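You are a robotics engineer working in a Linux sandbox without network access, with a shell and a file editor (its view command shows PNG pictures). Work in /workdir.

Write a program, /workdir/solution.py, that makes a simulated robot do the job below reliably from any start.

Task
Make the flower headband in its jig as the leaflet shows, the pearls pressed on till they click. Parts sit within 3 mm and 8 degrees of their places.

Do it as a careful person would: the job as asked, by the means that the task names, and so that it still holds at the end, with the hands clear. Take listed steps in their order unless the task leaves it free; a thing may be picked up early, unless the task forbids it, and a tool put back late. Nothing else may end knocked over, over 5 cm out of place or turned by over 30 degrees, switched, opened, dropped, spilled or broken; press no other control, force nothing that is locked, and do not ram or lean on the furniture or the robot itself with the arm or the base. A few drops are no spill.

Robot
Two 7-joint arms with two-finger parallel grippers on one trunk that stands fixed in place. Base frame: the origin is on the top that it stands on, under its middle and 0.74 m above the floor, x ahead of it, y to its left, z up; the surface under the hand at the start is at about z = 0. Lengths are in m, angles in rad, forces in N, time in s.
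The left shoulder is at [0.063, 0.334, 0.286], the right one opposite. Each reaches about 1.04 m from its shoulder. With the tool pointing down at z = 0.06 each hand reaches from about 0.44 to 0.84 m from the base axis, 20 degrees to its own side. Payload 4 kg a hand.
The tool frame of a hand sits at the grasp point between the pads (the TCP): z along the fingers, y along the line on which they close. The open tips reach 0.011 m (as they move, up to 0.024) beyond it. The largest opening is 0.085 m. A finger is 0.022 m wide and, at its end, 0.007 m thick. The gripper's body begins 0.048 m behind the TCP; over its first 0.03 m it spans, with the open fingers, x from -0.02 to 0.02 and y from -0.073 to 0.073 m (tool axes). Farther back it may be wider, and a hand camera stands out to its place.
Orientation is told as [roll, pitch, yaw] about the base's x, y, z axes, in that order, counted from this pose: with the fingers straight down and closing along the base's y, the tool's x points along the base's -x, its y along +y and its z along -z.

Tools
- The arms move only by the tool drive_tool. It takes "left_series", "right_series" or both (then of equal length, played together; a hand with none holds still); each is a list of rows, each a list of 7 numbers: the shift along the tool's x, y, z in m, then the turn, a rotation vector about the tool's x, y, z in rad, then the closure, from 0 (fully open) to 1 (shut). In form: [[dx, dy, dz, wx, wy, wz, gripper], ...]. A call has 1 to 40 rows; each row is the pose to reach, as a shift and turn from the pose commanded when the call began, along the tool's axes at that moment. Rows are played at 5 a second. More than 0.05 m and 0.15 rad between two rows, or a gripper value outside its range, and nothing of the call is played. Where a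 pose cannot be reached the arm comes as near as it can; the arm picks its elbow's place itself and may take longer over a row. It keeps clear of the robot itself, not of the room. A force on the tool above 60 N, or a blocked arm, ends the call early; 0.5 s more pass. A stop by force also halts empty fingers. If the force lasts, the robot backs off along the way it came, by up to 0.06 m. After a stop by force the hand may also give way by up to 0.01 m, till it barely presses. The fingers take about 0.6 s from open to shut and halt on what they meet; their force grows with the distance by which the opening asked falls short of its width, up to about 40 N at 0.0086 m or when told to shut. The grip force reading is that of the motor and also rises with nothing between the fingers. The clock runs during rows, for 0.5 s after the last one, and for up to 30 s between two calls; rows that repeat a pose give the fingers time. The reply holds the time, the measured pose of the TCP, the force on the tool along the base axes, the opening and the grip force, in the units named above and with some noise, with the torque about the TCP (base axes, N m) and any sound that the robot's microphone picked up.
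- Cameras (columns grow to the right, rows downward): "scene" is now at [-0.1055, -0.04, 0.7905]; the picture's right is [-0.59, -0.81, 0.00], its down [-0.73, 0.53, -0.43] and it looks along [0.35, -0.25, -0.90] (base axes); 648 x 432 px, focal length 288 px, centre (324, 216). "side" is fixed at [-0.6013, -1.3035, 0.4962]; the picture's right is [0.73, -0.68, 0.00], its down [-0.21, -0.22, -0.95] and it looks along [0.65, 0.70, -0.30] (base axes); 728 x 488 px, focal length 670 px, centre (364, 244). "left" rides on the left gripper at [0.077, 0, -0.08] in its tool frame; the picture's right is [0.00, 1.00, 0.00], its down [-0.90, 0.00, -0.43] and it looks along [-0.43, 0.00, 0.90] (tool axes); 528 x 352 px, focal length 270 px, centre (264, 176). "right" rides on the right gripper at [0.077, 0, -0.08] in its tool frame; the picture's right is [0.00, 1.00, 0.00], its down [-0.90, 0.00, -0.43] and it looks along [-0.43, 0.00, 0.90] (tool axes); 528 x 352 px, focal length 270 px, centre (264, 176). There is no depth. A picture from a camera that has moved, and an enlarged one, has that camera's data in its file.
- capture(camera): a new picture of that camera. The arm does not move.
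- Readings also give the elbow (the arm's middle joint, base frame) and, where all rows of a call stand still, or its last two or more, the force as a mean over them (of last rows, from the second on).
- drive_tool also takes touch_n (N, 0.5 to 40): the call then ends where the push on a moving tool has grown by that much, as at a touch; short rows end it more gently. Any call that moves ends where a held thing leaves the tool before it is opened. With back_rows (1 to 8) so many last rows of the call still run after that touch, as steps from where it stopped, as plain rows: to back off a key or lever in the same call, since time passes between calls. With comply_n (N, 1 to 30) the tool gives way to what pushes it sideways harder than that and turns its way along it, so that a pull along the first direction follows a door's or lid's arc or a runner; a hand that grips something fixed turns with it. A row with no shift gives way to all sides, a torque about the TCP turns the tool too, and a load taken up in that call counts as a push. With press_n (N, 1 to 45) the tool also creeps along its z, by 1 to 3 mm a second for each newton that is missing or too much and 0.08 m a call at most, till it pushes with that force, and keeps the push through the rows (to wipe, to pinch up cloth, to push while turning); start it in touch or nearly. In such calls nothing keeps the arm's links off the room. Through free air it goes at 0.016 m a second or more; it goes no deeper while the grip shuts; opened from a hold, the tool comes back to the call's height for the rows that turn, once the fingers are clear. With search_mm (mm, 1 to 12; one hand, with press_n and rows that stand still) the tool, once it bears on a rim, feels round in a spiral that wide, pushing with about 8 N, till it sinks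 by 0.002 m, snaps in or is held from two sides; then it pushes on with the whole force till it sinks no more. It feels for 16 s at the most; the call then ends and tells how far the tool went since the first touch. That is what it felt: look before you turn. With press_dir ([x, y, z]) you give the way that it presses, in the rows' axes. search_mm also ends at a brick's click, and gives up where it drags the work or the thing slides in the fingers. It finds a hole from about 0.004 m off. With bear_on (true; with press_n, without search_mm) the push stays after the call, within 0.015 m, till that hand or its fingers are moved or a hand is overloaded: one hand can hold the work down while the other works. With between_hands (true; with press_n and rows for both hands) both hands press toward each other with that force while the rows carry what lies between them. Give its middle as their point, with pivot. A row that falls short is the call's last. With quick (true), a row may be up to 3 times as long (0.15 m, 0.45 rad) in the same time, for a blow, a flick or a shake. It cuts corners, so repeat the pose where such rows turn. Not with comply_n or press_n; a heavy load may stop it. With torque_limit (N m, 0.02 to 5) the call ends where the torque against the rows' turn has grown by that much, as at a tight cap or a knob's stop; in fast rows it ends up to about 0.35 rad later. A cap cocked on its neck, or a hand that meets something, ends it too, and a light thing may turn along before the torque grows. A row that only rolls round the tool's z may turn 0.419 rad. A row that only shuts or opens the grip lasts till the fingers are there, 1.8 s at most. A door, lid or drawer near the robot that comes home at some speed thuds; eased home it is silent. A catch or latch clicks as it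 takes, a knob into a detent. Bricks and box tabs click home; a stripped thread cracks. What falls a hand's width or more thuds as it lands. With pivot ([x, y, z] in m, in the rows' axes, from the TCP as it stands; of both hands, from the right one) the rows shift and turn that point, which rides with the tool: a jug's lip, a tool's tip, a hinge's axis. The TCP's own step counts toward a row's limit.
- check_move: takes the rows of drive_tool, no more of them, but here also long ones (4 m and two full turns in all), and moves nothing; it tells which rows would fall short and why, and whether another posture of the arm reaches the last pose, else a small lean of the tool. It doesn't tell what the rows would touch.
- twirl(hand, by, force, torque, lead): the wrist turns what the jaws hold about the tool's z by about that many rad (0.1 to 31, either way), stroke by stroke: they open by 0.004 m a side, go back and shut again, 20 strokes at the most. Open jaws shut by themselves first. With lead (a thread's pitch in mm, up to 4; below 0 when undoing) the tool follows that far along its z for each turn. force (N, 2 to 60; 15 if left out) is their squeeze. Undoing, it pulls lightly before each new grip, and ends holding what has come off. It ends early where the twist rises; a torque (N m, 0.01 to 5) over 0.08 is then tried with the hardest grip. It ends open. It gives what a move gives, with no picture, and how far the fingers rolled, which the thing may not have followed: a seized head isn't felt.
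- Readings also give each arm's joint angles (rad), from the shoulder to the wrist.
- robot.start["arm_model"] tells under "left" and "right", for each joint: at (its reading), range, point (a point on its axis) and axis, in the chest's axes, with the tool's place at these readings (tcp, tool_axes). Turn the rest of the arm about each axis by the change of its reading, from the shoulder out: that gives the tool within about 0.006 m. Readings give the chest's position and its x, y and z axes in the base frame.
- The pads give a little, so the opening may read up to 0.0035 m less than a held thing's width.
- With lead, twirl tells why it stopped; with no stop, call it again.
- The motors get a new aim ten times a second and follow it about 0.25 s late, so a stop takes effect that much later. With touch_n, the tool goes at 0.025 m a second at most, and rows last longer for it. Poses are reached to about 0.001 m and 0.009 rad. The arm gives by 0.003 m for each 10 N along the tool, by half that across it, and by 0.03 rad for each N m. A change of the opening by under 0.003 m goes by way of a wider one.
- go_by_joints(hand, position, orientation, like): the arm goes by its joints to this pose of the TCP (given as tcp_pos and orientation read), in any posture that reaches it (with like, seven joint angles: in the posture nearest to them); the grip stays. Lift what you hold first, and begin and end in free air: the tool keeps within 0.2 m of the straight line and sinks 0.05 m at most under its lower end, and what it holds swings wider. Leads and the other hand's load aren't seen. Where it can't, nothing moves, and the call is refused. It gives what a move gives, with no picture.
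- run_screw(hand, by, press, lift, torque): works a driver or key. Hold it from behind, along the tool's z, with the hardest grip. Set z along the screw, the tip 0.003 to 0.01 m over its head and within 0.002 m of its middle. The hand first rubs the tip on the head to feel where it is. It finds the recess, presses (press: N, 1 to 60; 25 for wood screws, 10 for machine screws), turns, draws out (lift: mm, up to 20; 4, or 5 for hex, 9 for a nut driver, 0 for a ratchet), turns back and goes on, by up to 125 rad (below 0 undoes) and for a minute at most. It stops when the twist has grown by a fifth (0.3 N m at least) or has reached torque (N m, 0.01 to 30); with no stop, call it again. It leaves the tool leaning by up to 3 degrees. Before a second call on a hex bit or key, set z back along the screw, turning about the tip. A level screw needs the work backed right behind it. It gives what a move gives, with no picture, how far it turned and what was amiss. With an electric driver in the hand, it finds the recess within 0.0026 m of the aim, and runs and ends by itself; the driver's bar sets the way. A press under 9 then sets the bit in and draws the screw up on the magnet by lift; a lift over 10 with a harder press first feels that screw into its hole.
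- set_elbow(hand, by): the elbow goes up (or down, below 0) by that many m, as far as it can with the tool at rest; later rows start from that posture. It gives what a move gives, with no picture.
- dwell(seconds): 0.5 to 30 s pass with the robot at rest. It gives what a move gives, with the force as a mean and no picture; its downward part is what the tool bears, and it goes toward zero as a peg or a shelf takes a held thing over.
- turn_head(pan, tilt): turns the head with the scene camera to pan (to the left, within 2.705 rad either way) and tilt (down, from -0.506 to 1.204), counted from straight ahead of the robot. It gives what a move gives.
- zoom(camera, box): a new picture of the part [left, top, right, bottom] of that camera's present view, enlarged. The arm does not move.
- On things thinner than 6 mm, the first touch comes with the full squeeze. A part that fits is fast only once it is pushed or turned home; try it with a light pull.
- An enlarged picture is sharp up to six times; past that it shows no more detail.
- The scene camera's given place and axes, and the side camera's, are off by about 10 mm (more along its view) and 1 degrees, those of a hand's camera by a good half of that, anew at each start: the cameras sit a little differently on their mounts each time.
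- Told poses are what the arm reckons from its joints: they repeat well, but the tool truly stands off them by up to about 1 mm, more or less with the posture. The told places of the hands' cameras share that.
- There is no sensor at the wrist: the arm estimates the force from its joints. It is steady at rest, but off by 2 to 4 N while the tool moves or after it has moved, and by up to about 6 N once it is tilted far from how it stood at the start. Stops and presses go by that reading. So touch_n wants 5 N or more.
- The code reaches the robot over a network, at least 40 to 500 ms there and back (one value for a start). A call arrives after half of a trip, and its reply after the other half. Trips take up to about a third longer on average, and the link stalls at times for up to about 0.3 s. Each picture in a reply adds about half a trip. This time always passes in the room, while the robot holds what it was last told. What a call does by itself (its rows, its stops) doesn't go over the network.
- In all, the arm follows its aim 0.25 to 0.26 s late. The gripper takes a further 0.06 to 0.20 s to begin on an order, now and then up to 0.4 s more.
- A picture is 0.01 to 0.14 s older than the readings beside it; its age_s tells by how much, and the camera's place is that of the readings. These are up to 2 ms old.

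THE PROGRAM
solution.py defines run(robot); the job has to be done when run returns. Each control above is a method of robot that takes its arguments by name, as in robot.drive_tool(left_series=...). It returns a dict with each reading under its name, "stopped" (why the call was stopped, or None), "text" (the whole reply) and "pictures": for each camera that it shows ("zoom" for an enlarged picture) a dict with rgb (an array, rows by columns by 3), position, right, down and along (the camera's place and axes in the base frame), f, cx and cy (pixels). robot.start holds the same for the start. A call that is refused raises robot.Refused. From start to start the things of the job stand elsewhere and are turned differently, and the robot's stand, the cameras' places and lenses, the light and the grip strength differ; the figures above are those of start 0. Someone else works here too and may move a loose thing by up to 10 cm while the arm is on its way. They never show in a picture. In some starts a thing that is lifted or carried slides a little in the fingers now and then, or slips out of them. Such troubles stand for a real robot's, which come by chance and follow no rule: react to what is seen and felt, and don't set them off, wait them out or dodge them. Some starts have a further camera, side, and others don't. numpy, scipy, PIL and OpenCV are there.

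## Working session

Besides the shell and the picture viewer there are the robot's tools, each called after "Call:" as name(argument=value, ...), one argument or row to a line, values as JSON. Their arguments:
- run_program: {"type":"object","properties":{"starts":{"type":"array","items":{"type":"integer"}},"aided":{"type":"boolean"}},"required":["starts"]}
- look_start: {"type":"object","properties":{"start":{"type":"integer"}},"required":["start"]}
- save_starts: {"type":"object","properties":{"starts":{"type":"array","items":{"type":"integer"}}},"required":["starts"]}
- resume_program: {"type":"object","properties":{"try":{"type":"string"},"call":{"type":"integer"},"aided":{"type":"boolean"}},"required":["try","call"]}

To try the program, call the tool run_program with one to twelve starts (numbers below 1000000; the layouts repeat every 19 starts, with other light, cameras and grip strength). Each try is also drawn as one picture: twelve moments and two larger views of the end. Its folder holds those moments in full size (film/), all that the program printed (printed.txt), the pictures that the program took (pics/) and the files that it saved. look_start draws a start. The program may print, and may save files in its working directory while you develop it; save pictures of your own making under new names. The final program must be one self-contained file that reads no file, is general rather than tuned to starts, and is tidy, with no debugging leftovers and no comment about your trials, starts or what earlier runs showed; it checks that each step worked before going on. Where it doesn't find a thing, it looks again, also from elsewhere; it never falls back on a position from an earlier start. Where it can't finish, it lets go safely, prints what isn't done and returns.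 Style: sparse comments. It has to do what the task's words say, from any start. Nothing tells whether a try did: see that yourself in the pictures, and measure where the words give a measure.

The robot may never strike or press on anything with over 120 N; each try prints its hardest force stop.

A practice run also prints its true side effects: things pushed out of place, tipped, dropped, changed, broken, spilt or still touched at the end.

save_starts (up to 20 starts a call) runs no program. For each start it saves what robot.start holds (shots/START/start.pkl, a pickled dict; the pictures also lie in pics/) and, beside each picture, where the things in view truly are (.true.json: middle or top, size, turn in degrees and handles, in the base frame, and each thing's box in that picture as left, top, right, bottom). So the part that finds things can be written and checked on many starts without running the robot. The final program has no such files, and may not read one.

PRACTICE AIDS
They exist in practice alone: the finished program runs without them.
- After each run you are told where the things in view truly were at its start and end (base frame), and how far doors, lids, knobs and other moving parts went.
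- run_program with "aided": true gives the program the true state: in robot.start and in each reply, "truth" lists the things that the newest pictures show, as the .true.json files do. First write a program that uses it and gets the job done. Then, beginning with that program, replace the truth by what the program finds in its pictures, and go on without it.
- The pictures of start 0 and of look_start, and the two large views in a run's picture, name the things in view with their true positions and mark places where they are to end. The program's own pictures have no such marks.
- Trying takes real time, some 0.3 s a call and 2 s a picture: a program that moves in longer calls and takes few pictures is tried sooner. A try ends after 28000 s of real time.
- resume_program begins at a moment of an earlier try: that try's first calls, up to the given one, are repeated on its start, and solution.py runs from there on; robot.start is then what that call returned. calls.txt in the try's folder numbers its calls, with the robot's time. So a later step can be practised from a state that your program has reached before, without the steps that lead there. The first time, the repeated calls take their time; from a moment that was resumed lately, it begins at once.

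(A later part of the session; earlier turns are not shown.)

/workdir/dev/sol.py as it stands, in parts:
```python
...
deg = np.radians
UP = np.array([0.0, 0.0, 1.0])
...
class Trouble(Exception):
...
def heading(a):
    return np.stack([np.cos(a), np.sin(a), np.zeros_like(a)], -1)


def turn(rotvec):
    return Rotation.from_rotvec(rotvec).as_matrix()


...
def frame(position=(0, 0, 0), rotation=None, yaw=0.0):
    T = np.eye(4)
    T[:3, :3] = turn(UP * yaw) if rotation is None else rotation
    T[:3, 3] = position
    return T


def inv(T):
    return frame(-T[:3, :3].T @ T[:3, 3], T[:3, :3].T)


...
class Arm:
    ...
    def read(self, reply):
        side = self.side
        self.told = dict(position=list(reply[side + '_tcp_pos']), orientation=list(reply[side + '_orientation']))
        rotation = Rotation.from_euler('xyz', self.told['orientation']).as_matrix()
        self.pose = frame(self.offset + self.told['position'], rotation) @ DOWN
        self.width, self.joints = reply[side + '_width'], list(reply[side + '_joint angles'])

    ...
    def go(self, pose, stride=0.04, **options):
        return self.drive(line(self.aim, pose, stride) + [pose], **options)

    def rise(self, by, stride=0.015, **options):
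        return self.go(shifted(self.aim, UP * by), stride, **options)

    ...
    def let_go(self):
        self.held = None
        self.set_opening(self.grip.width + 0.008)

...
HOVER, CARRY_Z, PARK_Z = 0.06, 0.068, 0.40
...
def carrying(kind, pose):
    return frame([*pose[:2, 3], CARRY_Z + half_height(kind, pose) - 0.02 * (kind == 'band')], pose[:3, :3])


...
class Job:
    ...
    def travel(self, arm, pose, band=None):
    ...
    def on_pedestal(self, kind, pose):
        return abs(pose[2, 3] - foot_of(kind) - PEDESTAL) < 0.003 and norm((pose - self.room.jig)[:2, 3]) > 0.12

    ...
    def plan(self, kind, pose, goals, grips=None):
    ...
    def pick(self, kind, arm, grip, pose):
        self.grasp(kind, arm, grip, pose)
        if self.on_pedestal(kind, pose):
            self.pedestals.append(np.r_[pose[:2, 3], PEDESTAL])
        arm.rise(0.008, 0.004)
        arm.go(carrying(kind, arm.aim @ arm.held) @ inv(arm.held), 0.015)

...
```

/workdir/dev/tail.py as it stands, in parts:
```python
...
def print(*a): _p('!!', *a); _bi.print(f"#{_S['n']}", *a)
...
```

View /workdir/runs/027_start21/film.png

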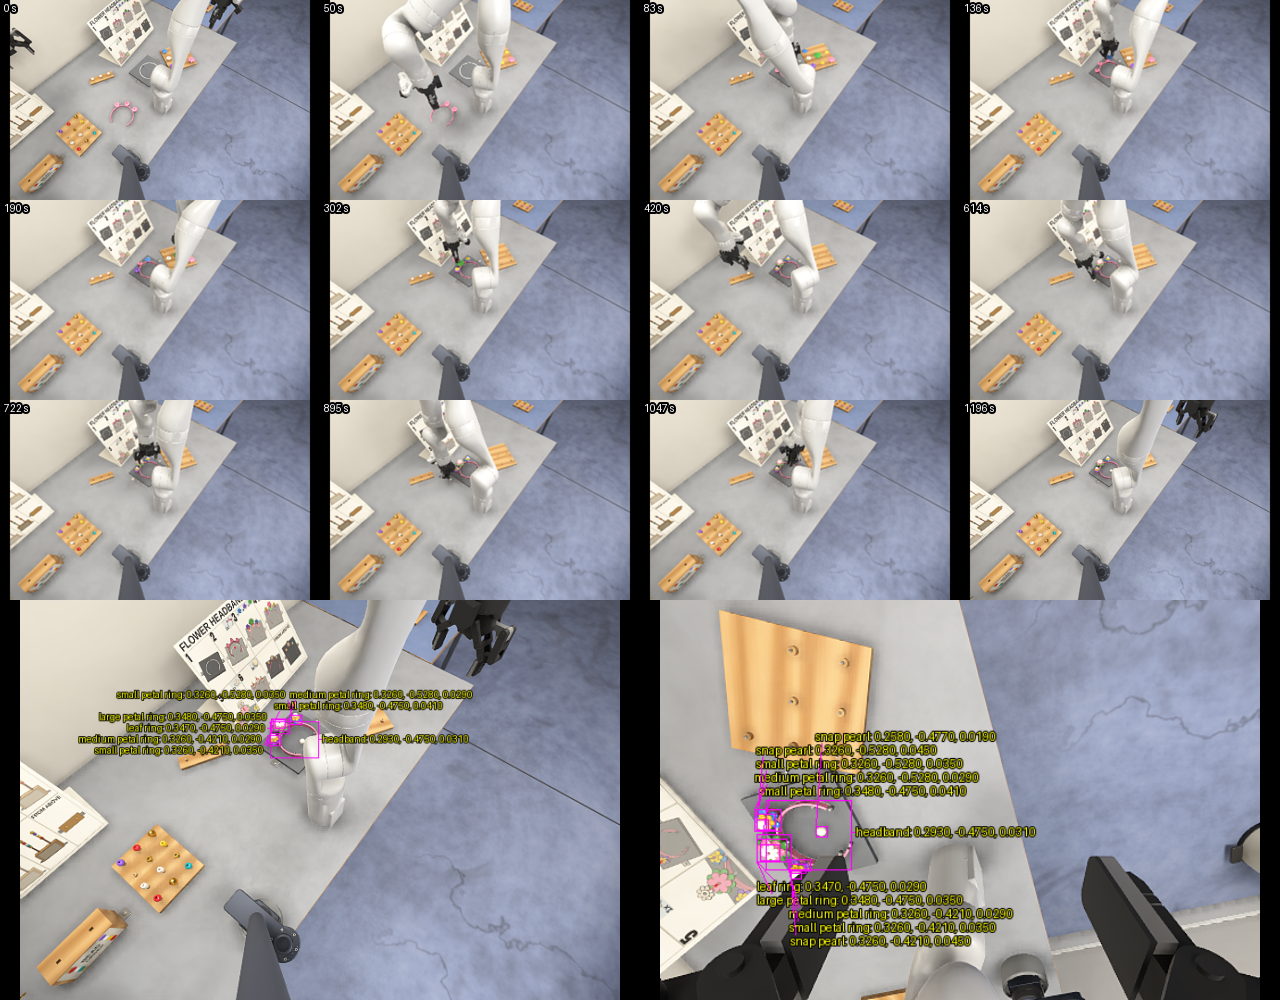

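```bash
cd /workdir; export OMP_NUM_THREADS=1; cat > dev/exp_tab.py <<'EOF'


# ======== experiment: pearls let fall by the jig's screw tabs
import zlib as _zl
_X = {'rng': None, 'done': set()}
_put = Job.put_on
def _fput(job, kind, post, pose):
    if _X['rng'] is None: _X['rng'] = np.random.default_rng(_zl.crc32(job.robot.start['pictures']['scene']['rgb'].tobytes()))
    rng = _X['rng']
    if kind == 'pearl' and post not in _X['done'] and post != 'left' and job.on_pedestal(kind, pose):
        _X['done'].add(post)
        side = rng.choice([-1, 1]); x = rng.choice([0.031, 0.031, -0.011])
        for s in (side, -side):
            spots = [job.room.jig @ frame([x, s * 0.105, 0.016], turn(UP * a) @ turn([0, 0, 0])) for a in deg(np.arange(0, 360, 30))]
            try:
                arm, grip, place = job.plan(kind, pose, spots)
            except Trouble:
                continue
            job.pick(kind, arm, grip, pose)
            goal = job.whereabouts = arm.jig @ place
            if job.travel(arm, carrying(kind, goal) @ inv(arm.held)):
                for tilt in (rng.uniform(0.3, 0.5),):
                    way = rng.uniform(0, 2 * pi)
                    arm.go(frame(goal[:3, 3] + UP * 0.012, turn(tilt * heading(way)) @ goal[:3, :3]) @ inv(arm.held), 0.008, touch_n=7)
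                print('TAB', post, x, s)
                arm.let_go(); arm.rise(HOVER)
            raise Trouble('made-up')
    return _put(job, kind, post, pose)
Job.put_on = _fput
EOF
sh dev/build.sh; cat dev/sol.py dev/tail.py dev/exp_tab.py > solution.py; python3 -c "import ast;ast.parse(open('solution.py').read())"; cat src/d_arm.py
```

```text
# ---------------------------------------------------------------- the arms

DOWN = np.diag([-1.0, 1.0, -1.0, 1.0])
MOUNT = frame([0.077, 0, -0.0804], turn([0, deg(-25.5), 0]) @ turn(UP * pi / 2))
WRIST = np.array([0, 0, -0.3095, 1])
NEAREST, FARTHEST, MOST_TWIST = 0.257, 0.722, 2.85
FULL_OPENING, FINGER_HALF = 0.085, 0.011


def pointing(position, yaw, lean=0.0):
    """The tool's pose with the fingers down, leaning about the line on which they close."""
    return frame(position, turn(UP * yaw) @ turn([0, lean, 0])) @ DOWN


def line(start, end, stride=0.04):
    step = step_to(start, end)
    count = int(max(norm(step[:3]) / stride, norm(step[3:]) / 0.13)) + 1
    return [nudged(start, step * (i + 1) / count) for i in range(count)]


def zoom_box(picture, camera, centre, radius):
    local = apply(inv(camera), centre)
    size = np.array(picture['rgb'].shape[1::-1])
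    half = size / size[1] * np.clip(picture['f'] * radius / local[2], size[1] / 12, size[1] / 2)
    middle = np.clip(picture['f'] * local[:2] / local[2] + [picture['cx'], picture['cy']], half, size - half)
    return np.r_[middle - half, middle + half].tolist()


class Arm:
    def __init__(self, robot, side):
        self.robot, self.side = robot, side
        self.outward = 1 if side == 'left' else -1
        start = robot.start
        points = start['arm_model'][side]['point']
        self.shoulder = np.add(start['chest position'], [points[0][0], points[0][1], points[1][2]])
        self.picture = start['pictures'][side]
        self.grey, self.fix = grey_of(self.picture['rgb']), np.zeros(6)
        self.offset, self.looks = np.zeros(3), 0
        self.read(start)
        self.mount = inv(self.pose) @ View(self.picture, self.grey).told
        if norm(step_to(MOUNT, self.mount)) < 0.006:
            self.mount = MOUNT
        self.aim = self.pose
        self.opening = FULL_OPENING
        self.jig = self.lookout = self.lookout_fix = self.grip = self.held = None
        self.heard = ''

    def read(self, reply):
        side = self.side
        self.told = dict(position=list(reply[side + '_tcp_pos']), orientation=list(reply[side + '_orientation']))
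        rotation = Rotation.from_euler('xyz', self.told['orientation']).as_matrix()
        self.pose = frame(self.offset + self.told['position'], rotation) @ DOWN
        self.width, self.joints = reply[side + '_width'], list(reply[side + '_joint angles'])

    def bearing(self, poses):
        out = (poses @ WRIST)[..., :3] - self.shoulder
        return np.arctan2(out[..., 1], out[..., 0])

    def twist(self, poses):
        """About the last joint's angle: 0 with the camera facing the arm's own foot."""
        return wrap(yaw_of(poses @ DOWN) - self.bearing(poses) - pi)

    def present_twist(self):
        joint = -self.outward * self.joints[6]
        return joint + wrap(self.twist(self.aim) - joint)

    def is_wound_up(self):
        return abs(self.joints[2]) > 1.0 or self.joints[5] < 0

    def unwind(self):
        """Turns the shoulder and the wrist back from the ends of their range, high above the table."""
        self.rise(max(0.35 - self.aim[2, 3], 0), 0.04)
        first, last = -self.outward * self.bearing(self.pose), -self.outward * self.twist(self.pose)
        relaxed = [float(first), 0, 0, 1.6, 0, 1.6, float(last)]
        with suppress(self.robot.Refused):
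            self.read(self.robot.go_by_joints(hand=self.side, like=relaxed, **self.told))
            self.aim = self.pose

    def rows(self, poses, short=True):
        closure = float(np.clip(1 - self.opening / FULL_OPENING, 0, 1))
        rows = [np.zeros(6)]
        for step in (step_to(self.aim, pose) for pose in poses):
            if norm(step[3:] - rows[-1][3:]) > pi:
                step[3:] *= 1 - 2 * pi / norm(step[3:])
            gap = step - rows[-1]
            count = int(short * max(norm(gap[:3]) / 0.049, norm(gap[3:]) / 0.147)) + 1
            rows += list(np.linspace(rows[-1], step, count + 1)[1:])
        return {self.side + '_series': [[*row.tolist(), closure] for row in rows[1:]]}

    def can_follow(self, poses):
        picks = np.unique(np.linspace(0, len(poses) - 1, 40).round().astype(int))
        try:
            reply = self.robot.check_move(**self.rows([poses[i] for i in picks], short=False))
        except self.robot.Refused:
            return False
        return 'every row is in reach' in reply['text']

    def drive(self, poses, **options):
        """Plays the poses and tells whether the tool got to the last one."""
        for part in np.array_split(np.array(poses), (len(poses) + 19) // 20):
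            way = (part[-1] - self.aim)[:3, 3]
            reply = self.robot.drive_tool(**self.rows(part), **options)
            self.read(reply)
            self.heard += str(reply.get('heard', ''))
            miss = step_to(part[-1], self.pose)
            close = norm(miss[:3]) < 0.008 and norm(miss[3:]) < 0.04
            arrived = close and not reply['stopped'] and 'press_n' not in options
            if arrived:
                # Rows count from the commanded pose, which isn't told: each free move corrects the guess at it.
                self.aim = nudged(part[-1], 0.6 * miss * (not options and norm(way) > 0.003))
            elif 'touch_n' in options and 'on the line' in str(reply['stopped']):
                self.aim = shifted(part[-1], way * ((self.pose - part[-1])[:3, 3] @ way) / (way @ way))
            else:
                self.aim = self.pose
            if self.held is not None and not self.is_holding():
                raise Trouble('it slipped out of the fingers')
            if not arrived:
                return False
        return True

    def go(self, pose, stride=0.04, **options):
        return self.drive(line(self.aim, pose, stride) + [pose], **options)

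    def rise(self, by, stride=0.015, **options):
        return self.go(shifted(self.aim, UP * by), stride, **options)

    def set_opening(self, opening):
        self.opening = min(opening, FULL_OPENING)
        self.drive([self.aim] * 3)

    def is_holding(self):
        return abs(self.width - self.grip.width) < 0.0035

    def take(self, grip):
        """Closes on a part that lies as the grip expects."""
        self.grip = grip
        self.set_opening(grip.width - 0.009)
        if not self.is_holding():
            self.set_opening(grip.gape)
            raise Trouble('the fingers did not get it')
        self.held = inv(grip.hold)

    def let_go(self):
        self.held = None
        self.set_opening(self.grip.width + 0.008)

    def look(self, centre=None, radius=None):
        if centre is None:
            picture = self.robot.capture(camera=self.side)['pictures'][self.side]
        else:
            box = zoom_box(self.picture, nudged(self.pose @ self.mount, self.fix), centre, radius)
            picture = self.robot.zoom(camera=self.side, box=box)['pictures']['zoom']
        at_lookout = self.lookout is not None and norm(step_to(self.lookout, self.pose)) < 0.025
        view = View(picture, self.grey, self.lookout_fix if at_lookout else self.fix)
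        view.hand = (view.told @ inv(self.mount), self.width)
        # The tool's readings stand a little off the camera's; everything is reckoned by the camera's.
        self.looks += 1
        self.offset = self.offset + (view.hand[0] - self.pose)[:3, 3] / self.looks
        self.pose = view.hand[0]
        return view
```

Call:
run_program(
  starts=[21,19,24,25,28,31],
  aided=true,
)

```text
start 21: the program ran to its end; ended at 731 s after 560 calls; force stops 0; side effects: none; picture: runs/028_start21/film.png
truly, at the start (base frame, m): headband middle [0.204, -0.163, 0.019], turned -158.0 degrees; leaf ring middle [0.193, -0.685, 0.023], turned -120.0 degrees; large petal ring middle [0.099, -0.71, 0.023], turned -120.0 degrees; small petal ring middle [0.227, -0.626, 0.023], turned -120.0 degrees; medium petal ring middle [0.167, -0.592, 0.023], turned -120.0 degrees; small petal ring middle [0.159, -0.744, 0.023], turned -120.0 degrees; medium petal ring middle [0.285, -0.66, 0.023], turned -120.0 degrees; small petal ring middle [0.133, -0.651, 0.023], turned -120.0 degrees; snap pearl middle [0.497, -0.204, 0.027], turned 62.0 degrees; snap pearl middle [0.473, -0.248, 0.027], turned 62.0 degrees; snap pearl middle [0.45, -0.292, 0.027], turned 62.0 degrees; petal board middle [0.19, -0.684, 0.013], turned -120.0 degrees; screw finial middle [0.382, 0.015, 0.03], turned 90.0 degrees; round bead middle [0.382, 0.065, 0.028], turned -90.0 degrees; barrel bead middle [0.334, 0.015, 0.028], turned -90.0 degrees; round bead middle [0.382, 0.115, 0.028], turned -90.0 degrees
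truly, at the end (base frame, m): headband middle [0.293, -0.475, 0.031], turned -90.0 degrees; leaf ring middle [0.348, -0.475, 0.029], turned -90.0 degrees; large petal ring middle [0.348, -0.475, 0.035], turned -90.0 degrees; small petal ring middle [0.347, -0.475, 0.041], turned -90.0 degrees; medium petal ring middle [0.326, -0.421, 0.029], turned -90.0 degrees; small petal ring middle [0.326, -0.528, 0.035], turned -89.0 degrees; medium petal ring middle [0.326, -0.528, 0.029], turned -89.0 degrees; small petal ring middle [0.326, -0.422, 0.035], turned -30.0 degrees; snap pearl middle [0.326, -0.422, 0.045], turned 32.0 degrees; snap pearl middle [0.326, -0.528, 0.045], turned 45.0 degrees; snap pearl middle [0.348, -0.475, 0.051], turned 34.0 degrees
#31 LOOKOUT r [ 0.22  0.24 -0.22] q3 -1.216
#48 band (jig): it slipped out of the fingers; looking again
#79 BAND r 0 off [ 1.15 -0.08] 0.03 max 1.2 at lookout 0.002 q3 -0.923
#283 TAB right 0.031 -1
#285 pearl (right): made-up; looking again
#291 BAND r 8 off [0.32 0.36] 0.16 max 0.7 at lookout 0.003 q3 -0.82
#311 found pearl at [  49.25 -162.91   -5.25] tilt 74 (true 0, off [ 1.26  1.71 -0.25])
#317 dragged pearl at [  49.25 -162.91   -5.25] tilt 74 (true 0, off [ -9.74 -12.29  -0.25]) way [ 0.5   0.87 -0.  ]
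#331 found pearl at [  58.39 -149.08   -5.  ] tilt 0 (true 0, off [-0.59  0.54  0.  ])
#396 TAB middle 0.031 1
#398 pearl (middle): made-up; looking again
#404 BAND r 10 off [-0.42  0.94] -0.26 max 1.0 at lookout 0.004 q3 -0.454
#426 found pearl at [ 79.09 111.27  -4.55] tilt 94 (true 96, off [-0.83 -0.11 -0.55])
#450 BAND r 10 off [-0.54  0.89] -0.25 max 1.0 at lookout 0.005 q3 -0.204
#472 found pearl at [-7.01 -1.06  7.61] tilt 95 (true 96, off [ 0.04  0.58 -0.39])
#497 BAND r 10 off [-0.32  0.83] -0.25 max 0.9 at lookout 0.003 q3 -0.314
#519 found pearl at [-11.34  -1.99   7.  ] tilt 0 (true 0, off [-0.29  0.65  0.  ])
#547 BAND r 11 off [0.02 0.17] -0.10 max 0.2 at lookout 0.006 q3 0.003
#560 SCORE ban 1.1/-0/0/0; blu 0.6/-0/1/0; pur 0.6/-0/0/0; gre 1.1/-0/0/0; yel 0.6/-0/1/0; yel 1.2/-0/0/0; pin 1.1/-0/0/0; whi 0.6/-0/0/0; pea 0.6/-0/0/0; pea 1.2/-0/0/0; pea 1.1/-0/0/0
#560 END todo=0 real=1036s cpu=53s

start 19: the program ran to its end; ended at 1282 s after 955 calls; force stops 0; side effects: none; picture: runs/028_start19/film.png
truly, at the start (base frame, m): headband middle [0.228, -0.189, 0.019], turned 165.0 degrees; leaf ring middle [0.179, -0.692, 0.023], turned -118.0 degrees; large petal ring middle [0.087, -0.72, 0.023], turned -118.0 degrees; small petal ring middle [0.211, -0.632, 0.023], turned -118.0 degrees; medium petal ring middle [0.15, -0.6, 0.023], turned -118.0 degrees; small petal ring middle [0.148, -0.752, 0.023], turned -118.0 degrees; medium petal ring middle [0.27, -0.663, 0.023], turned -118.0 degrees; small petal ring middle [0.118, -0.66, 0.023], turned -118.0 degrees; snap pearl middle [0.404, -0.217, 0.027], turned 88.0 degrees; snap pearl middle [0.403, -0.267, 0.027], turned 88.0 degrees; snap pearl middle [0.401,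 -0.317, 0.027], turned 88.0 degrees; petal board middle [0.177, -0.691, 0.013], turned -118.0 degrees; screw finial middle [0.382, 0.015, 0.03], turned 90.0 degrees; round bead middle [0.382, 0.065, 0.028], turned -90.0 degrees; barrel bead middle [0.334, 0.015, 0.028], turned -90.0 degrees; round bead middle [0.382, 0.115, 0.028], turned -90.0 degrees
truly, at the end (base frame, m): headband middle [0.292, -0.475, 0.031], turned -90.0 degrees; leaf ring middle [0.347, -0.475, 0.029], turned -90.0 degrees; large petal ring middle [0.347, -0.475, 0.035], turned -30.0 degrees; small petal ring middle [0.347, -0.475, 0.041], turned -90.0 degrees; medium petal ring middle [0.325, -0.422, 0.029], turned -90.0 degrees; small petal ring middle [0.326, -0.421, 0.035], turned -31.0 degrees; medium petal ring middle [0.325, -0.529, 0.029], turned -90.0 degrees; small petal ring middle [0.325, -0.529, 0.035], turned -90.0 degrees; snap pearl middle [0.325, -0.421, 0.045], turned 56.0 degrees; snap pearl middle [0.347, -0.475, 0.051], turned 98.0 degrees; snap pearl middle [0.325, -0.528, 0.045], turned 54.0 degrees
#31 LOOKOUT r [-0.04 -0.24  0.05] q3 -1.145
#50 band (jig): no way to its place; looking again
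#68 band (jig): it no longer lies where it did; looking again
#93 band (jig): no way to its place; looking again
#121 band (jig): no way to its place; looking again
#179 band (jig): no way to its place; looking again
#207 band (jig): no way to its place; looking again
#275 BAND r 0 off [ 0.71 -0.37] -0.20 max 1.1 at lookout 0.006 q3 -1.611
#526 TAB right 0.031 -1
#528 pearl (right): made-up; looking again
#534 BAND r 8 off [-0.5  -1.26] 0.35 max 1.4 at lookout 0.004 q3 -0.784
#554 found pearl at [  -6.36 -142.72   -4.08] tilt 98 (true 100, off [-0.59 -0.46 -0.08])
#560 dragged pearl at [  -6.36 -142.72   -4.08] tilt 98 (true 76, off [ 4.41 -8.46 -1.08]) way [-0.5   0.86 -0.  ]
#567 BAND r 8 off [-0.37 -1.22] 0.37 max 1.3 at lookout 0.004 q3 -0.735
#587 found pearl at [ -12.01 -136.54   -4.32] tilt 96 (true 96, off [-0.21 -0.26 -0.32])
#593 dragged pearl at [ -12.01 -136.54   -4.32] tilt 96 (true 82, off [ 4.79 -7.26 -0.32]) way [-0.5   0.86 -0.  ]
#600 BAND r 8 off [-0.55 -1.01] 0.33 max 1.2 at lookout 0.005 q3 -0.785
#620 found pearl at [ -21.65 -133.67   -4.91] tilt 135 (true 133, off [ 0.16 -0.35  0.09])
#627 dragged pearl at [ -21.65 -133.67   -4.91] tilt 135 (true 84, off [ 0.16 -8.35 -0.91]) way [-0.  1. -0.]
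#634 BAND r 8 off [-0.35 -1.28] 0.40 max 1.3 at lookout 0.006 q3 -0.798
#654 found pearl at [ -21.61 -127.54   -4.15] tilt 93 (true 96, off [ 0.23 -0.22 -0.15])
#679 BAND r 8 off [-0.42 -1.02] 0.33 max 1.1 at lookout 0.008 q3 -0.887
#699 found pearl at [-7.31 -1.1   7.36] tilt 95 (true 96, off [ 1.08  0.16 -0.64])
#724 BAND r 8 off [-0.41 -1.07] 0.33 max 1.1 at lookout 0.002 q3 -1.03
#748 found pearl at [-11.94  -2.84   7.  ] tilt 0 (true 0, off [0.44 0.44 0.  ])
#813 TAB middle 0.031 -1
#815 pearl (middle): made-up; looking again
#821 BAND r 10 off [-0.47 -0.56] 0.10 max 0.7 at lookout 0.003 q3 -0.084
#858 pearl (middle): it no longer lies where it did; looking again
#914 found pearl at [ 139.11 -120.76   -5.  ] tilt 0 (true 0, off [-0.02 -0.14  0.  ])
#942 BAND r 11 off [-0.18 -0.51] 0.03 max 0.5 at lookout 0.004 q3 0.387
#955 SCORE ban 0.5/0/0/0; blu 0.7/0/0/0; pur 1.1/0/0/0; gre 0.4/0/0/0; yel 0.7/0/0/0; yel 0.5/0/-1/0; pin 0.4/0/0/0; whi 0.4/0/0/0; pea 0.7/0/0/0; pea 1.1/0/0/0; pea 0.4/0/0/0
#955 END todo=0 real=1795s cpu=97s

start 24: the program ran to its end; ended at 2258 s after 1519 calls; force stops 0; side effects: none; picture: runs/028_start24/film.png
truly, at the start (base frame, m): headband middle [0.235, 0.299, 0.019], turned -4.0 degrees; leaf ring middle [0.159, -0.142, 0.023], turned -87.0 degrees; large petal ring middle [0.093, -0.213, 0.023], turned -87.0 degrees; small petal ring middle [0.156, -0.074, 0.023], turned -87.0 degrees; medium petal ring middle [0.087, -0.077, 0.023], turned -87.0 degrees; small petal ring middle [0.162, -0.21, 0.023], turned -87.0 degrees; medium petal ring middle [0.223, -0.071, 0.023], turned -87.0 degrees; small petal ring middle [0.09, -0.145, 0.023], turned -87.0 degrees; snap pearl middle [0.36, 0.332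, 0.027], turned 90.0 degrees; snap pearl middle [0.36, 0.282, 0.027], turned 90.0 degrees; snap pearl middle [0.36, 0.232, 0.027], turned 90.0 degrees; leaflet middle [0.54, 0.073, 0.133], turned -87.0 degrees; leaflet middle [0.563, 0.83, 0.133], turned -90.0 degrees; pearl board middle [0.36, 0.282, 0.012], turned -90.0 degrees; bead board middle [0.26, 0.615, 0.013], turned -90.0 degrees; petal board middle [0.156, -0.142, 0.013], turned -87.0 degrees
truly, at the end (base frame, m): headband middle [0.243, 0.075, 0.031], turned -90.0 degrees; leaf ring middle [0.298, 0.075, 0.029], turned -91.0 degrees; large petal ring middle [0.298, 0.075, 0.035], turned -91.0 degrees; small petal ring middle [0.298, 0.075, 0.041], turned -46.0 degrees; medium petal ring middle [0.276, 0.128, 0.029], turned -18.0 degrees; small petal ring middle [0.276, 0.128, 0.035], turned -31.0 degrees; medium petal ring middle [0.276, 0.022, 0.029], turned -91.0 degrees; small petal ring middle [0.276, 0.022, 0.035], turned -32.0 degrees; snap pearl middle [0.276, 0.022, 0.045], turned 86.0 degrees; snap pearl middle [0.276, 0.129, 0.045], turned 91.0 degrees; snap pearl middle [0.085, 0.274, 0.008], turned -132.0 degrees; round bead middle [0.188, 0.565, 0.028], turned -90.0 degrees
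-135.69  196.85   -2.84] tilt 93 (true 96, off [-0.34  0.45  1.16])
#1247 pearl (middle): no hand can take it to its place; looking again
#1269 found pearl at [-135.58  196.98   -2.98] tilt 93 (true 96, off [-0.23  0.57  1.02])
#1269 pearl (middle): no hand can take it to its place; looking again
#1291 found pearl at [-135.36  197.48   -3.59] tilt 93 (true 96, off [-0.    1.07  0.41])
#1291 dragged pearl at [-135.36  197.48   -3.59] tilt 93 (true 96, off [-0.    1.07  0.41]) way [0. 0. 0.]
#1313 found pearl at [-135.53  196.64   -2.87] tilt 93 (true 96, off [-0.18  0.23  1.13])
#1313 pearl (middle): no hand can take it to its place; looking again
#1335 found pearl at [-135.32  197.66   -3.55] tilt 93 (true 96, off [0.04 1.25 0.45])
#1335 pearl (middle): no hand can take it to its place; looking again
#1357 found pearl at [-135.4   197.36   -3.36] tilt 93 (true 96, off [-0.04  0.95  0.64])
#1357 dragged pearl at [-135.4   197.36   -3.36] tilt 93 (true 96, off [-0.04  0.95  0.64]) way [0. 0. 0.]
#1379 found pearl at [-135.43  196.88   -2.79] tilt 93 (true 96, off [-0.08  0.46  1.21])
#1379 pearl (middle): no hand can take it to its place; looking again
#1401 found pearl at [-135.45  197.56   -3.71] tilt 93 (true 96, off [-0.09  1.14  0.29])
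#1401 pearl (middle): no hand can take it to its place; looking again
#1423 found pearl at [-135.31  197.6    -3.68] tilt 93 (true 96, off [0.05 1.19 0.32])
#1423 dragged pearl at [-135.31  197.6    -3.68] tilt 93 (true 96, off [0.05 1.19 0.32]) way [0. 0. 0.]
#1445 found pearl at [-135.52  197.39   -3.35] tilt 93 (true 96, off [-0.16  0.98  0.65])
#1445 pearl (middle): no hand can take it to its place; looking again
#1467 found pearl at [-135.57  196.88   -2.82] tilt 93 (true 96, off [-0.21  0.47  1.18])
#1467 pearl (middle): no hand can take it to its place; looking again
#1489 found pearl at [-135.42  197.66   -3.53] tilt 93 (true 96, off [-0.06  1.24  0.47])
#1489 dragged pearl at [-135.42  197.66   -3.53] tilt 93 (true 96, off [-0.06  1.24  0.47]) way [0. 0. 0.]
#1511 found pearl at [-135.56  197.51   -3.32] tilt 93 (true 96, off [-0.2   1.1   0.68])
#1511 pearl (middle): no hand can take it to its place; looking again
#1518 Stopped: the pearl part would not go on. Not done: pearl (middle)
#1519 SCORE ban 2.8/-0/1/0; blu 2.6/-0/-0/0; pur 2.1/-0/1/0; gre 2.6/-0/-0/0; yel 2.6/-0/-1/0; yel 2.1/-0/-0/0; pin 2.6/-0/-0/0; whi 2.6/-0/-0/0; pea 2.6/-0/0/0; pea 1.6/-0/0/0; pea 56.8/-6/0/0
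#1519 END todo=1 real=3031s cpu=177s

start 25: the program ran to its end; ended at 605 s after 490 calls; force stops 0; side effects: none; picture: runs/028_start25/film.png
truly, at the start (base frame, m): headband middle [0.031, -0.169, 0.019], turned -139.0 degrees; leaf ring middle [0.388, -0.39, 0.023], turned -40.0 degrees; large petal ring middle [0.396, -0.486, 0.023], turned -40.0 degrees; small petal ring middle [0.336, -0.346, 0.023], turned -40.0 degrees; medium petal ring middle [0.292, -0.399, 0.023], turned -40.0 degrees; small petal ring middle [0.44, -0.433, 0.023], turned -40.0 degrees; medium petal ring middle [0.379, -0.295, 0.023], turned -40.0 degrees; small petal ring middle [0.344, -0.443, 0.023], turned -40.0 degrees; snap pearl middle [0.053, 0.149, 0.027], turned 148.0 degrees; snap pearl middle [0.096, 0.123, 0.027], turned 148.0 degrees; snap pearl middle [0.138, 0.096, 0.027], turned 148.0 degrees; leaflet middle [0.393, 0.151, 0.133], turned -54.0 degrees; petal board middle [0.386, -0.392, 0.013], turned -40.0 degrees
truly, at the end (base frame, m): headband middle [0.259, -0.129, 0.031], turned -45.0 degrees; leaf ring middle [0.298, -0.09, 0.029], turned 45.0 degrees; large petal ring middle [0.298, -0.091, 0.035], turned 14.0 degrees; small petal ring middle [0.299, -0.09, 0.041], turned 0.0 degrees; medium petal ring middle [0.246, -0.067, 0.029], turned 27.0 degrees; small petal ring middle [0.321, -0.143, 0.035], turned 14.0 degrees; medium petal ring middle [0.321, -0.143, 0.029], turned -46.0 degrees; small petal ring middle [0.245, -0.067, 0.035], turned 15.0 degrees; snap pearl middle [0.321, -0.144, 0.045], turned 87.0 degrees; snap pearl middle [0.246, -0.068, 0.045], turned 118.0 degrees; snap pearl middle [0.299, -0.09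, 0.051], turned -174.0 degrees; leaflet middle [0.393, 0.151, 0.133], turned -54.0 degrees
#30 LOOKOUT l [ 0.16  0.12 -0.12] q3 0.281
#54 LOOKOUT r [-0.11  0.11 -0.11] q3 -0.183
#82 BAND l 0 off [-1.15 -0.09] 0.08 max 1.2 at lookout 0.004 q3 0.321
#276 TAB right -0.011 -1
#278 pearl (right): made-up; looking again
#284 BAND r 8 off [0.1  0.39] 0.10 max 0.5 at lookout 0.006 q3 -0.145
#397 found pearl at [-127.44  -86.23   -4.83] tilt 96 (true 96, off [-0.1   1.29 -0.83])
#423 BAND l 10 off [-0.16  0.57] 0.05 max 0.6 at lookout 0.003 q3 -0.806
#449 found pearl at [-10.05   1.9    7.  ] tilt 0 (true 0, off [-0.26  0.59  0.  ])
#477 BAND l 11 off [0.34 0.63] -0.26 max 0.7 at lookout 0.007 q3 -0.822
#490 SCORE ban 0.3/0/0/0; blu 0.9/0/-1/0; pur 1.5/0/0/0; gre 0.4/0/0/0; yel 0.9/0/-1/0; yel 0.8/0/0/0; pin 0.8/0/-1/0; whi 1.3/0/0/0; pea 1.0/0/0/0; pea 1.4/0/0/0; pea 1.3/0/0/0
#490 END todo=0 real=879s cpu=44s

start 28: the program ran to its end; ended at 2136 s after 1516 calls; force stops 0; side effects: none; picture: runs/028_start28/film.png
truly, at the start (base frame, m): headband middle [0.133, 0.145, 0.019], turned -18.0 degrees; leaf ring middle [0.299, -0.363, 0.023], turned -95.0 degrees; large petal ring middle [0.224, -0.424, 0.023], turned -95.0 degrees; small petal ring middle [0.305, -0.295, 0.023], turned -95.0 degrees; medium petal ring middle [0.236, -0.289, 0.023], turned -95.0 degrees; small petal ring middle [0.293, -0.431, 0.023], turned -95.0 degrees; medium petal ring middle [0.372, -0.301, 0.023], turned -95.0 degrees; small petal ring middle [0.23, -0.357, 0.023], turned -95.0 degrees; snap pearl middle [0.372, 0.198, 0.027], turned 91.0 degrees; snap pearl middle [0.373, 0.148, 0.027], turned 91.0 degrees; snap pearl middle [0.373, 0.098, 0.027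], turned 91.0 degrees; leaflet middle [0.572, -0.146, 0.133], turned -101.0 degrees; petal board middle [0.296, -0.363, 0.013], turned -95.0 degrees; pearl board middle [0.373, 0.148, 0.012], turned -89.0 degrees
truly, at the end (base frame, m): headband middle [0.292, -0.075, 0.031], turned -91.0 degrees; leaf ring middle [0.347, -0.075, 0.029], turned -91.0 degrees; large petal ring middle [0.347, -0.075, 0.035], turned -31.0 degrees; small petal ring middle [0.347, -0.075, 0.041], turned -45.0 degrees; medium petal ring middle [0.326, -0.021, 0.029], turned -91.0 degrees; small petal ring middle [0.326, -0.021, 0.035], turned -30.0 degrees; medium petal ring middle [0.325, -0.129, 0.029], turned -162.0 degrees; small petal ring middle [0.325, -0.128, 0.035], turned -90.0 degrees; snap pearl middle [0.347, -0.075, 0.051], turned 22.0 degrees; snap pearl middle [0.325, -0.128, 0.045], turned 0.0 degrees; snap pearl middle [0.326, -0.021, 0.045], turned 90.0 degrees
 at [-7.39  0.82  6.25] tilt 180 (true 180, off [ 0.33 -0.66 -0.75])
#966 dragged pearl at [-7.39  0.82  6.25] tilt 180 (true 180, off [-16.67   3.34  -0.75]) way [ 0.97 -0.26 -0.  ]
#973 BAND r 8 off [-0.11 -0.25] 0.04 max 0.3 at lookout 0.003 q3 -1.623
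#999 found pearl at [ 9.67 -3.38  6.22] tilt 180 (true 180, off [-0.61 -0.88 -0.78])
#1019 pearl (right): no way to its place; looking again
#1031 BAND l 8 off [-0.12 -0.94] -0.21 max 1.2 at lookout 0.005 q3 -2.131
#1059 found pearl at [-7.54 -0.87  6.67] tilt 180
#1079 pearl (right): no way to its place; looking again
#1091 BAND r 8 off [-0.3  -0.23] 0.02 max 0.4 at lookout 0.008 q3 -2.012
#1117 found pearl at [-8.33 -0.09  6.64] tilt 180
#1147 BAND r 8 off [-0.39 -0.22] 0.06 max 0.5 at lookout 0.005 q3 -0.791
#1167 found pearl at [-8.88  1.36  7.55] tilt 94 (true 96, off [-0.16 -1.12 -0.45])
#1193 BAND r 8 off [-0.29 -0.17] 0.05 max 0.4 at lookout 0.006 q3 -0.646
#1213 found pearl at [-10.44   2.88   7.  ] tilt 0 (true 0, off [-0.72 -0.6   0.  ])
#1220 dragged pearl at [-10.44   2.88   7.  ] tilt 0 (true 0, off [-17.72   2.4    0.  ]) way [ 0.97 -0.26 -0.  ]
#1227 BAND r 8 off [-0.17 -0.51] 0.01 max 0.5 at lookout 0.004 q3 -0.737
#1247 found pearl at [ 7.31 -1.02  7.  ] tilt 0 (true 0, off [ 0.03 -0.51  0.  ])
#1254 dragged pearl at [ 7.31 -1.02  7.  ] tilt 0 (true 0, off [15.03 -5.51  0.  ]) way [-0.97  0.26  0.  ]
#1261 BAND r 8 off [-0.05 -0.27] 0.02 max 0.3 at lookout 0.003 q3 -0.749
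#1281 found pearl at [-9.35  4.39  7.  ] tilt 0 (true 0, off [-0.63 -1.09  0.  ])
#1288 dragged pearl at [-9.35  4.39  7.  ] tilt 0 (true 0, off [15.37 -2.09  0.  ]) way [-1. -0.  0.]
#1295 BAND r 8 off [-0.3  -0.47] 0.01 max 0.6 at lookout 0.006 q3 -0.777
#1315 found pearl at [-26.46   5.52   7.  ] tilt 0 (true 0, off [-0.73 -0.94  0.  ])
#1380 TAB middle -0.011 1
#1382 pearl (middle): made-up; looking again
#1388 BAND r 10 off [-0.04  0.16] -0.14 max 0.2 at lookout 0.006 q3 -0.771
#1414 found pearl at [ 80.19 125.92  -4.28] tilt 99 (true 96, off [-0.99 -0.63 -0.28])
#1446 BAND l 10 off [ 0.04 -0.11] -0.31 max 0.5 at lookout 0.004 q3 -0.813
#1474 found pearl at [-13.75  -3.07   7.  ] tilt 0 (true 0, off [-0.03 -0.54  0.  ])
#1502 BAND r 11 off [0.15 0.37] -0.14 max 0.4 at lookout 0.008 q3 -2.011
#1516 SCORE ban 0.9/-0/-1/0; blu 0.1/-0/0/0; pur 1.3/-0/-1/0; gre 0.6/-0/-1/0; yel 1.0/-0/0/0; yel 1.3/-0/0/0; pin 0.6/-0/-1/0; whi 0.6/-0/0/0; pea 1.0/-0/0/0; pea 1.3/-0/0/0; pea 0.6/-0/0/0
#1516 END todo=0 real=3038s cpu=158s

start 31: the program ran to its end; ended at 700 s after 564 calls; force stops 0; side effects: none; picture: runs/028_start31/film.png
truly, at the start (base frame, m): headband middle [0.108, -0.176, 0.019], turned -26.0 degrees; leaf ring middle [0.279, -0.637, 0.023], turned -69.0 degrees; large petal ring middle [0.238, -0.725, 0.023], turned -69.0 degrees; small petal ring middle [0.255, -0.573, 0.023], turned -69.0 degrees; medium petal ring middle [0.191, -0.598, 0.023], turned -69.0 degrees; small petal ring middle [0.303, -0.701, 0.023], turned -69.0 degrees; medium petal ring middle [0.318, -0.55, 0.023], turned -69.0 degrees; small petal ring middle [0.214, -0.661, 0.023], turned -69.0 degrees; snap pearl middle [0.355, -0.073, 0.027],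 turned 86.0 degrees; snap pearl middle [0.352, -0.123, 0.027], turned 86.0 degrees; snap pearl middle [0.348, -0.173, 0.027], turned 86.0 degrees; screw finial middle [0.382, 0.115, 0.03], turned 90.0 degrees; pearl board middle [0.352, -0.123, 0.012], turned -94.0 degrees; round bead middle [0.382, 0.165, 0.028], turned -90.0 degrees; barrel bead middle [0.334, 0.115, 0.028], turned -90.0 degrees; petal board middle [0.276, -0.638, 0.013], turned -69.0 degrees
truly, at the end (base frame, m): headband middle [0.291, -0.374, 0.031], turned -90.0 degrees; leaf ring middle [0.347, -0.374, 0.029], turned 1.0 degrees; large petal ring middle [0.346, -0.374, 0.035], turned -31.0 degrees; small petal ring middle [0.346, -0.374, 0.041], turned -45.0 degrees; medium petal ring middle [0.325, -0.321, 0.029], turned -18.0 degrees; small petal ring middle [0.325, -0.32, 0.035], turned -30.0 degrees; medium petal ring middle [0.324, -0.428, 0.029], turned -17.0 degrees; small petal ring middle [0.325, -0.428, 0.035], turned -30.0 degrees; snap pearl middle [0.325, -0.321, 0.045], turned 41.0 degrees; snap pearl middle [0.347, -0.374, 0.051], turned -124.0 degrees; snap pearl middle [0.325, -0.428, 0.045], turned 174.0 degrees
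#34 LOOKOUT l [-0.32 -0.19 -0.33] q3 0.0
#59 LOOKOUT r [0.02 0.16 0.2 ] q3 -0.67
#87 BAND l 0 off [ 0.81 -0.7 ] -0.24 max 1.4 at lookout 0.003 q3 -0.44
#286 TAB right -0.011 1
#288 pearl (right): made-up; looking again
#294 BAND l 8 off [-0.08  0.12] 0.08 max 0.3 at lookout 0.002 q3 -0.59
#317 found pearl at [ 20.5  143.96  -4.79] tilt 97 (true 96, off [-0.13  0.32 -0.79])
#347 BAND l 8 off [-0.07  0.13] 0.11 max 0.3 at lookout 0.006 q3 0.372
#373 found pearl at [-8.84  5.34  7.  ] tilt 0 (true 0, off [0.43 0.72 0.  ])
#442 TAB middle -0.011 1
#444 pearl (middle): made-up; looking again
#450 BAND l 10 off [-0.55  0.21] -0.43 max 1.0 at lookout 0.004 q3 -0.059
#472 found pearl at [-35.43 138.11  -5.27] tilt 99 (true 100, off [-0.06  0.51 -1.27])
#498 BAND l 10 off [-0.63  0.43] -0.42 max 1.0 at lookout 0.006 q3 -0.072
#522 found pearl at [-11.61   8.73   7.  ] tilt 0 (true 0, off [-0.34  1.11  0.  ])
#550 BAND l 11 off [-0.26  1.02] -0.31 max 1.1 at lookout 0.002 q3 0.009
#564 SCORE ban 1.4/0/0/0; blu 1.6/0/1/0; pur 0.7/0/0/0; gre 0.7/0/1/0; yel 0.6/0/0/0; yel 1.4/0/0/0; pin 1.4/0/-1/0; whi 1.4/0/0/0; pea 0.6/0/0/0; pea 0.7/0/0/0; pea 0.7/0/0/0
#564 END todo=0 real=979s cpu=50s
```

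```bash
cd /workdir; grep -v BAND runs/028_start24/printed.txt | cut -c1-170 | head -50; echo ======; grep -v BAND runs/028_start28/printed.txt | cut -c1-170 | head -60
```

```text
#32 LOOKOUT r [-0.19 -0.04 -0.04] q3 0.237
#58 LOOKOUT l [ 0.02  0.04 -0.16] q3 -0.532
#285 TAB right 0.031 1
#287 pearl (right): made-up; looking again
#320 found pearl at [ -7.77 178.67  -3.08] tilt 99 (true 96, off [-0.6   1.08  0.92])
#370 found pearl at [-10.03   0.3    8.43] tilt 98 (true 96, off [-0.5   1.74  0.43])
#390 pearl (right): no way to its place; looking again
#419 straightened band jig
#453 found pearl at [-7.25  1.25  7.96] tilt 98 (true 96, off [-0.71  0.67 -0.04])
#510 found pearl at [-8.33 -1.54  8.46] tilt 96 (true 96, off [-0.82  0.89  0.46])
#530 pearl (right): no way to its place; looking again
#559 straightened band jig
#591 found pearl at [-6.29 -0.2   8.2 ] tilt 96 (true 96, off [-0.76  1.2   0.2 ])
#597 dragged pearl at [-6.29 -0.2   8.2 ] tilt 96 (true 89, off [-9.76 -2.8   0.2 ]) way [0.86 0.51 0.  ]
#621 straightened band jig
#653 found pearl at [0.58 4.45 8.23] tilt 99 (true 100, off [-0.85  0.79  0.23])
#701 straightened band jig
#727 found pearl at [-12.14   1.94   7.  ] tilt 0 (true 0, off [-0.59  0.4   0.  ])
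#733 dragged pearl at [-12.14   1.94   7.  ] tilt 0 (true 0, off [-17.59   4.4    0.  ]) way [ 0.97 -0.25 -0.  ]
#760 found pearl at [ 5.65 -2.26  7.  ] tilt 0 (true 0, off [-0.84  0.04  0.  ])
#825 TAB middle -0.011 1
#827 pearl (middle): made-up; looking again
#857 found pearl at [-136.52  197.12   -5.  ] tilt 0 (true 96, off [-1.17  0.72 -1.  ])
#857 pearl (middle): no hand can take it to its place; looking again
#873 found pearl at [-135.79  195.46   -4.66] tilt 93 (true 96, off [-0.46 -0.94 -0.66])
#873 pearl (middle): no hand can take it to its place; looking again
#895 found pearl at [-135.37  197.68   -3.56] tilt 93 (true 96, off [-0.01  1.27  0.44])
#895 dragged pearl at [-135.37  197.68   -3.56] tilt 93 (true 96, off [-0.01  1.27  0.44]) way [0. 0. 0.]
#917 found pearl at [-135.38  197.51   -3.4 ] tilt 93 (true 96, off [-0.02  1.1   0.6 ])
#917 pearl (middle): no hand can take it to its place; looking again
#939 found pearl at [-135.22  197.66   -3.78] tilt 93 (true 96, off [0.14 1.25 0.22])
#939 pearl (middle): no hand can take it to its place; looking again
#961 found pearl at [-135.32  197.43   -3.56] tilt 93 (true 96, off [0.04 1.02 0.44])
#961 dragged pearl at [-135.32  197.43   -3.56] tilt 93 (true 96, off [0.04 1.02 0.44]) way [0. 0. 0.]
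#983 found pearl at [-135.33  197.39   -3.37] tilt 93 (true 96, off [0.03 0.98 0.63])
#983 pearl (middle): no hand can take it to its place; looking again
#1005 found pearl at [-135.62  196.93   -2.92] tilt 93 (true 96, off [-0.27  0.52  1.08])
#1005 pearl (middle): no hand can take it to its place; looking again
#1027 found pearl at [-135.05  198.04   -4.  ] tilt 93 (true 96, off [0.31 1.63 0.  ])
#1027 dragged pearl at [-135.05  198.04   -4.  ] tilt 93 (true 96, off [0.31 1.63 0.  ]) way [0. 0. 0.]
#1049 found pearl at [-135.56  196.77   -2.67] tilt 93 (true 96, off [-0.2   0.36  1.33])
#1049 pearl (middle): no hand can take it to its place; looking again
#1071 found pearl at [-135.46  197.44   -3.44] tilt 93 (true 96, off [-0.1   1.03  0.56])
#1071 pearl (middle): no hand can take it to its place; looking again
#1093 found pearl at [-135.65  196.77   -2.68] tilt 93 (true 96, off [-0.3   0.36  1.32])
#1093 dragged pearl at [-135.65  196.77   -2.68] tilt 93 (true 96, off [-0.3   0.36  1.32]) way [0. 0. 0.]
#1115 found pearl at [-135.34  197.52   -3.48] tilt 93 (true 96, off [0.02 1.11 0.52])
#1115 pearl (middle): no hand can take it to its place; looking again
#1137 found pearl at [-135.51  197.78   -3.52] tilt 93 (true 96, off [-0.15  1.37  0.48])
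#1137 pearl (middle): no hand can take it to its place; looking again
======
#33 LOOKOUT l [ 0.17  0.01 -0.24] q3 -0.148
#59 LOOKOUT r [-0.22 -0.01 -0.08] q3 -2.121
#284 TAB right -0.011 1
#286 pearl (right): made-up; looking again
#320 found pearl at [-27.76 105.88  -5.59] tilt 180 (true 180, off [-0.96 -1.59 -0.59])
#326 dragged pearl at [-27.76 105.88  -5.59] tilt 180 (true 180, off [  6.04 -14.59  -0.59]) way [-0.5   0.87  0.  ]
#359 found pearl at [-35.56 119.79  -5.45] tilt 180 (true 180, off [-0.75 -1.67 -0.45])
#409 found pearl at [-8.39  0.05  6.  ] tilt 180 (true 180, off [-0.66 -0.43 -1.  ])
#429 pearl (right): no way to its place; looking again
#469 found pearl at [-7.34 -0.21  6.19] tilt 180 (true 180, off [-0.62 -0.69 -0.81])
#489 pearl (right): no way to its place; looking again
#527 found pearl at [-7.43 -0.66  6.72] tilt 180 (true 180, off [-0.7  -1.14 -0.28])
#533 dragged pearl at [-7.43 -0.66  6.72] tilt 180 (true 180, off [-17.7   -4.14  -0.28]) way [ 0.97  0.26 -0.  ]
#566 found pearl at [10.29  3.84  5.96] tilt 180
#586 pearl (right): no way to its place; looking again
#626 found pearl at [-7.93 -0.09  6.16] tilt 180
#646 pearl (right): no way to its place; looking again
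#684 found pearl at [-8.34 -0.72  6.47] tilt 180 (true 180, off [-0.62 -1.2  -0.53])
#704 pearl (right): no way to its place; looking again
#742 found pearl at [-8.1  -0.09  5.88] tilt 180 (true 180, off [-0.37 -0.57 -1.12])
#749 dragged pearl at [-8.1  -0.09  5.88] tilt 180 (true 179, off [15.63  2.43 -1.12]) way [-0.97 -0.26  0.  ]
#782 found pearl at [-25.66  -5.06   6.23] tilt 180 (true 180, off [ 0.06 -0.52 -0.77])
#802 pearl (right): no way to its place; looking again
#842 found pearl at [-8.43 -0.37  6.09] tilt 180 (true 180, off [-0.71 -0.85 -0.91])
#862 pearl (right): no way to its place; looking again
#900 found pearl at [-7.47 -0.23  6.05] tilt 180 (true 180, off [-0.75 -0.71 -0.95])
#920 pearl (right): no way to its place; looking again
#960 found pearl at [-7.39  0.82  6.25] tilt 180 (true 180, off [ 0.33 -0.66 -0.75])
#966 dragged pearl at [-7.39  0.82  6.25] tilt 180 (true 180, off [-16.67   3.34  -0.75]) way [ 0.97 -0.26 -0.  ]
#999 found pearl at [ 9.67 -3.38  6.22] tilt 180 (true 180, off [-0.61 -0.88 -0.78])
#1019 pearl (right): no way to its place; looking again
#1059 found pearl at [-7.54 -0.87  6.67] tilt 180
#1079 pearl (right): no way to its place; looking again
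#1117 found pearl at [-8.33 -0.09  6.64] tilt 180
#1167 found pearl at [-8.88  1.36  7.55] tilt 94 (true 96, off [-0.16 -1.12 -0.45])
#1213 found pearl at [-10.44   2.88   7.  ] tilt 0 (true 0, off [-0.72 -0.6   0.  ])
#1220 dragged pearl at [-10.44   2.88   7.  ] tilt 0 (true 0, off [-17.72   2.4    0.  ]) way [ 0.97 -0.26 -0.  ]
#1247 found pearl at [ 7.31 -1.02  7.  ] tilt 0 (true 0, off [ 0.03 -0.51  0.  ])
#1254 dragged pearl at [ 7.31 -1.02  7.  ] tilt 0 (true 0, off [15.03 -5.51  0.  ]) way [-0.97  0.26  0.  ]
#1281 found pearl at [-9.35  4.39  7.  ] tilt 0 (true 0, off [-0.63 -1.09  0.  ])
#1288 dragged pearl at [-9.35  4.39  7.  ] tilt 0 (true 0, off [15.37 -2.09  0.  ]) way [-1. -0.  0.]
#1315 found pearl at [-26.46   5.52   7.  ] tilt 0 (true 0, off [-0.73 -0.94  0.  ])
#1380 TAB middle -0.011 1
#1382 pearl (middle): made-up; looking again
#1414 found pearl at [ 80.19 125.92  -4.28] tilt 99 (true 96, off [-0.99 -0.63 -0.28])
#1474 found pearl at [-13.75  -3.07   7.  ] tilt 0 (true 0, off [-0.03 -0.54  0.  ])
#1516 SCORE ban 0.9/-0/-1/0; blu 0.1/-0/0/0; pur 1.3/-0/-1/0; gre 0.6/-0/-1/0; yel 1.0/-0/0/0; yel 1.3/-0/0/0; pin 0.6/-0/-1/0; whi 0.6/-0/0/0; pea 1.0/-0/0/0; pea 1.3/-0
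#1516 END todo=0 real=3038s cpu=158s
```

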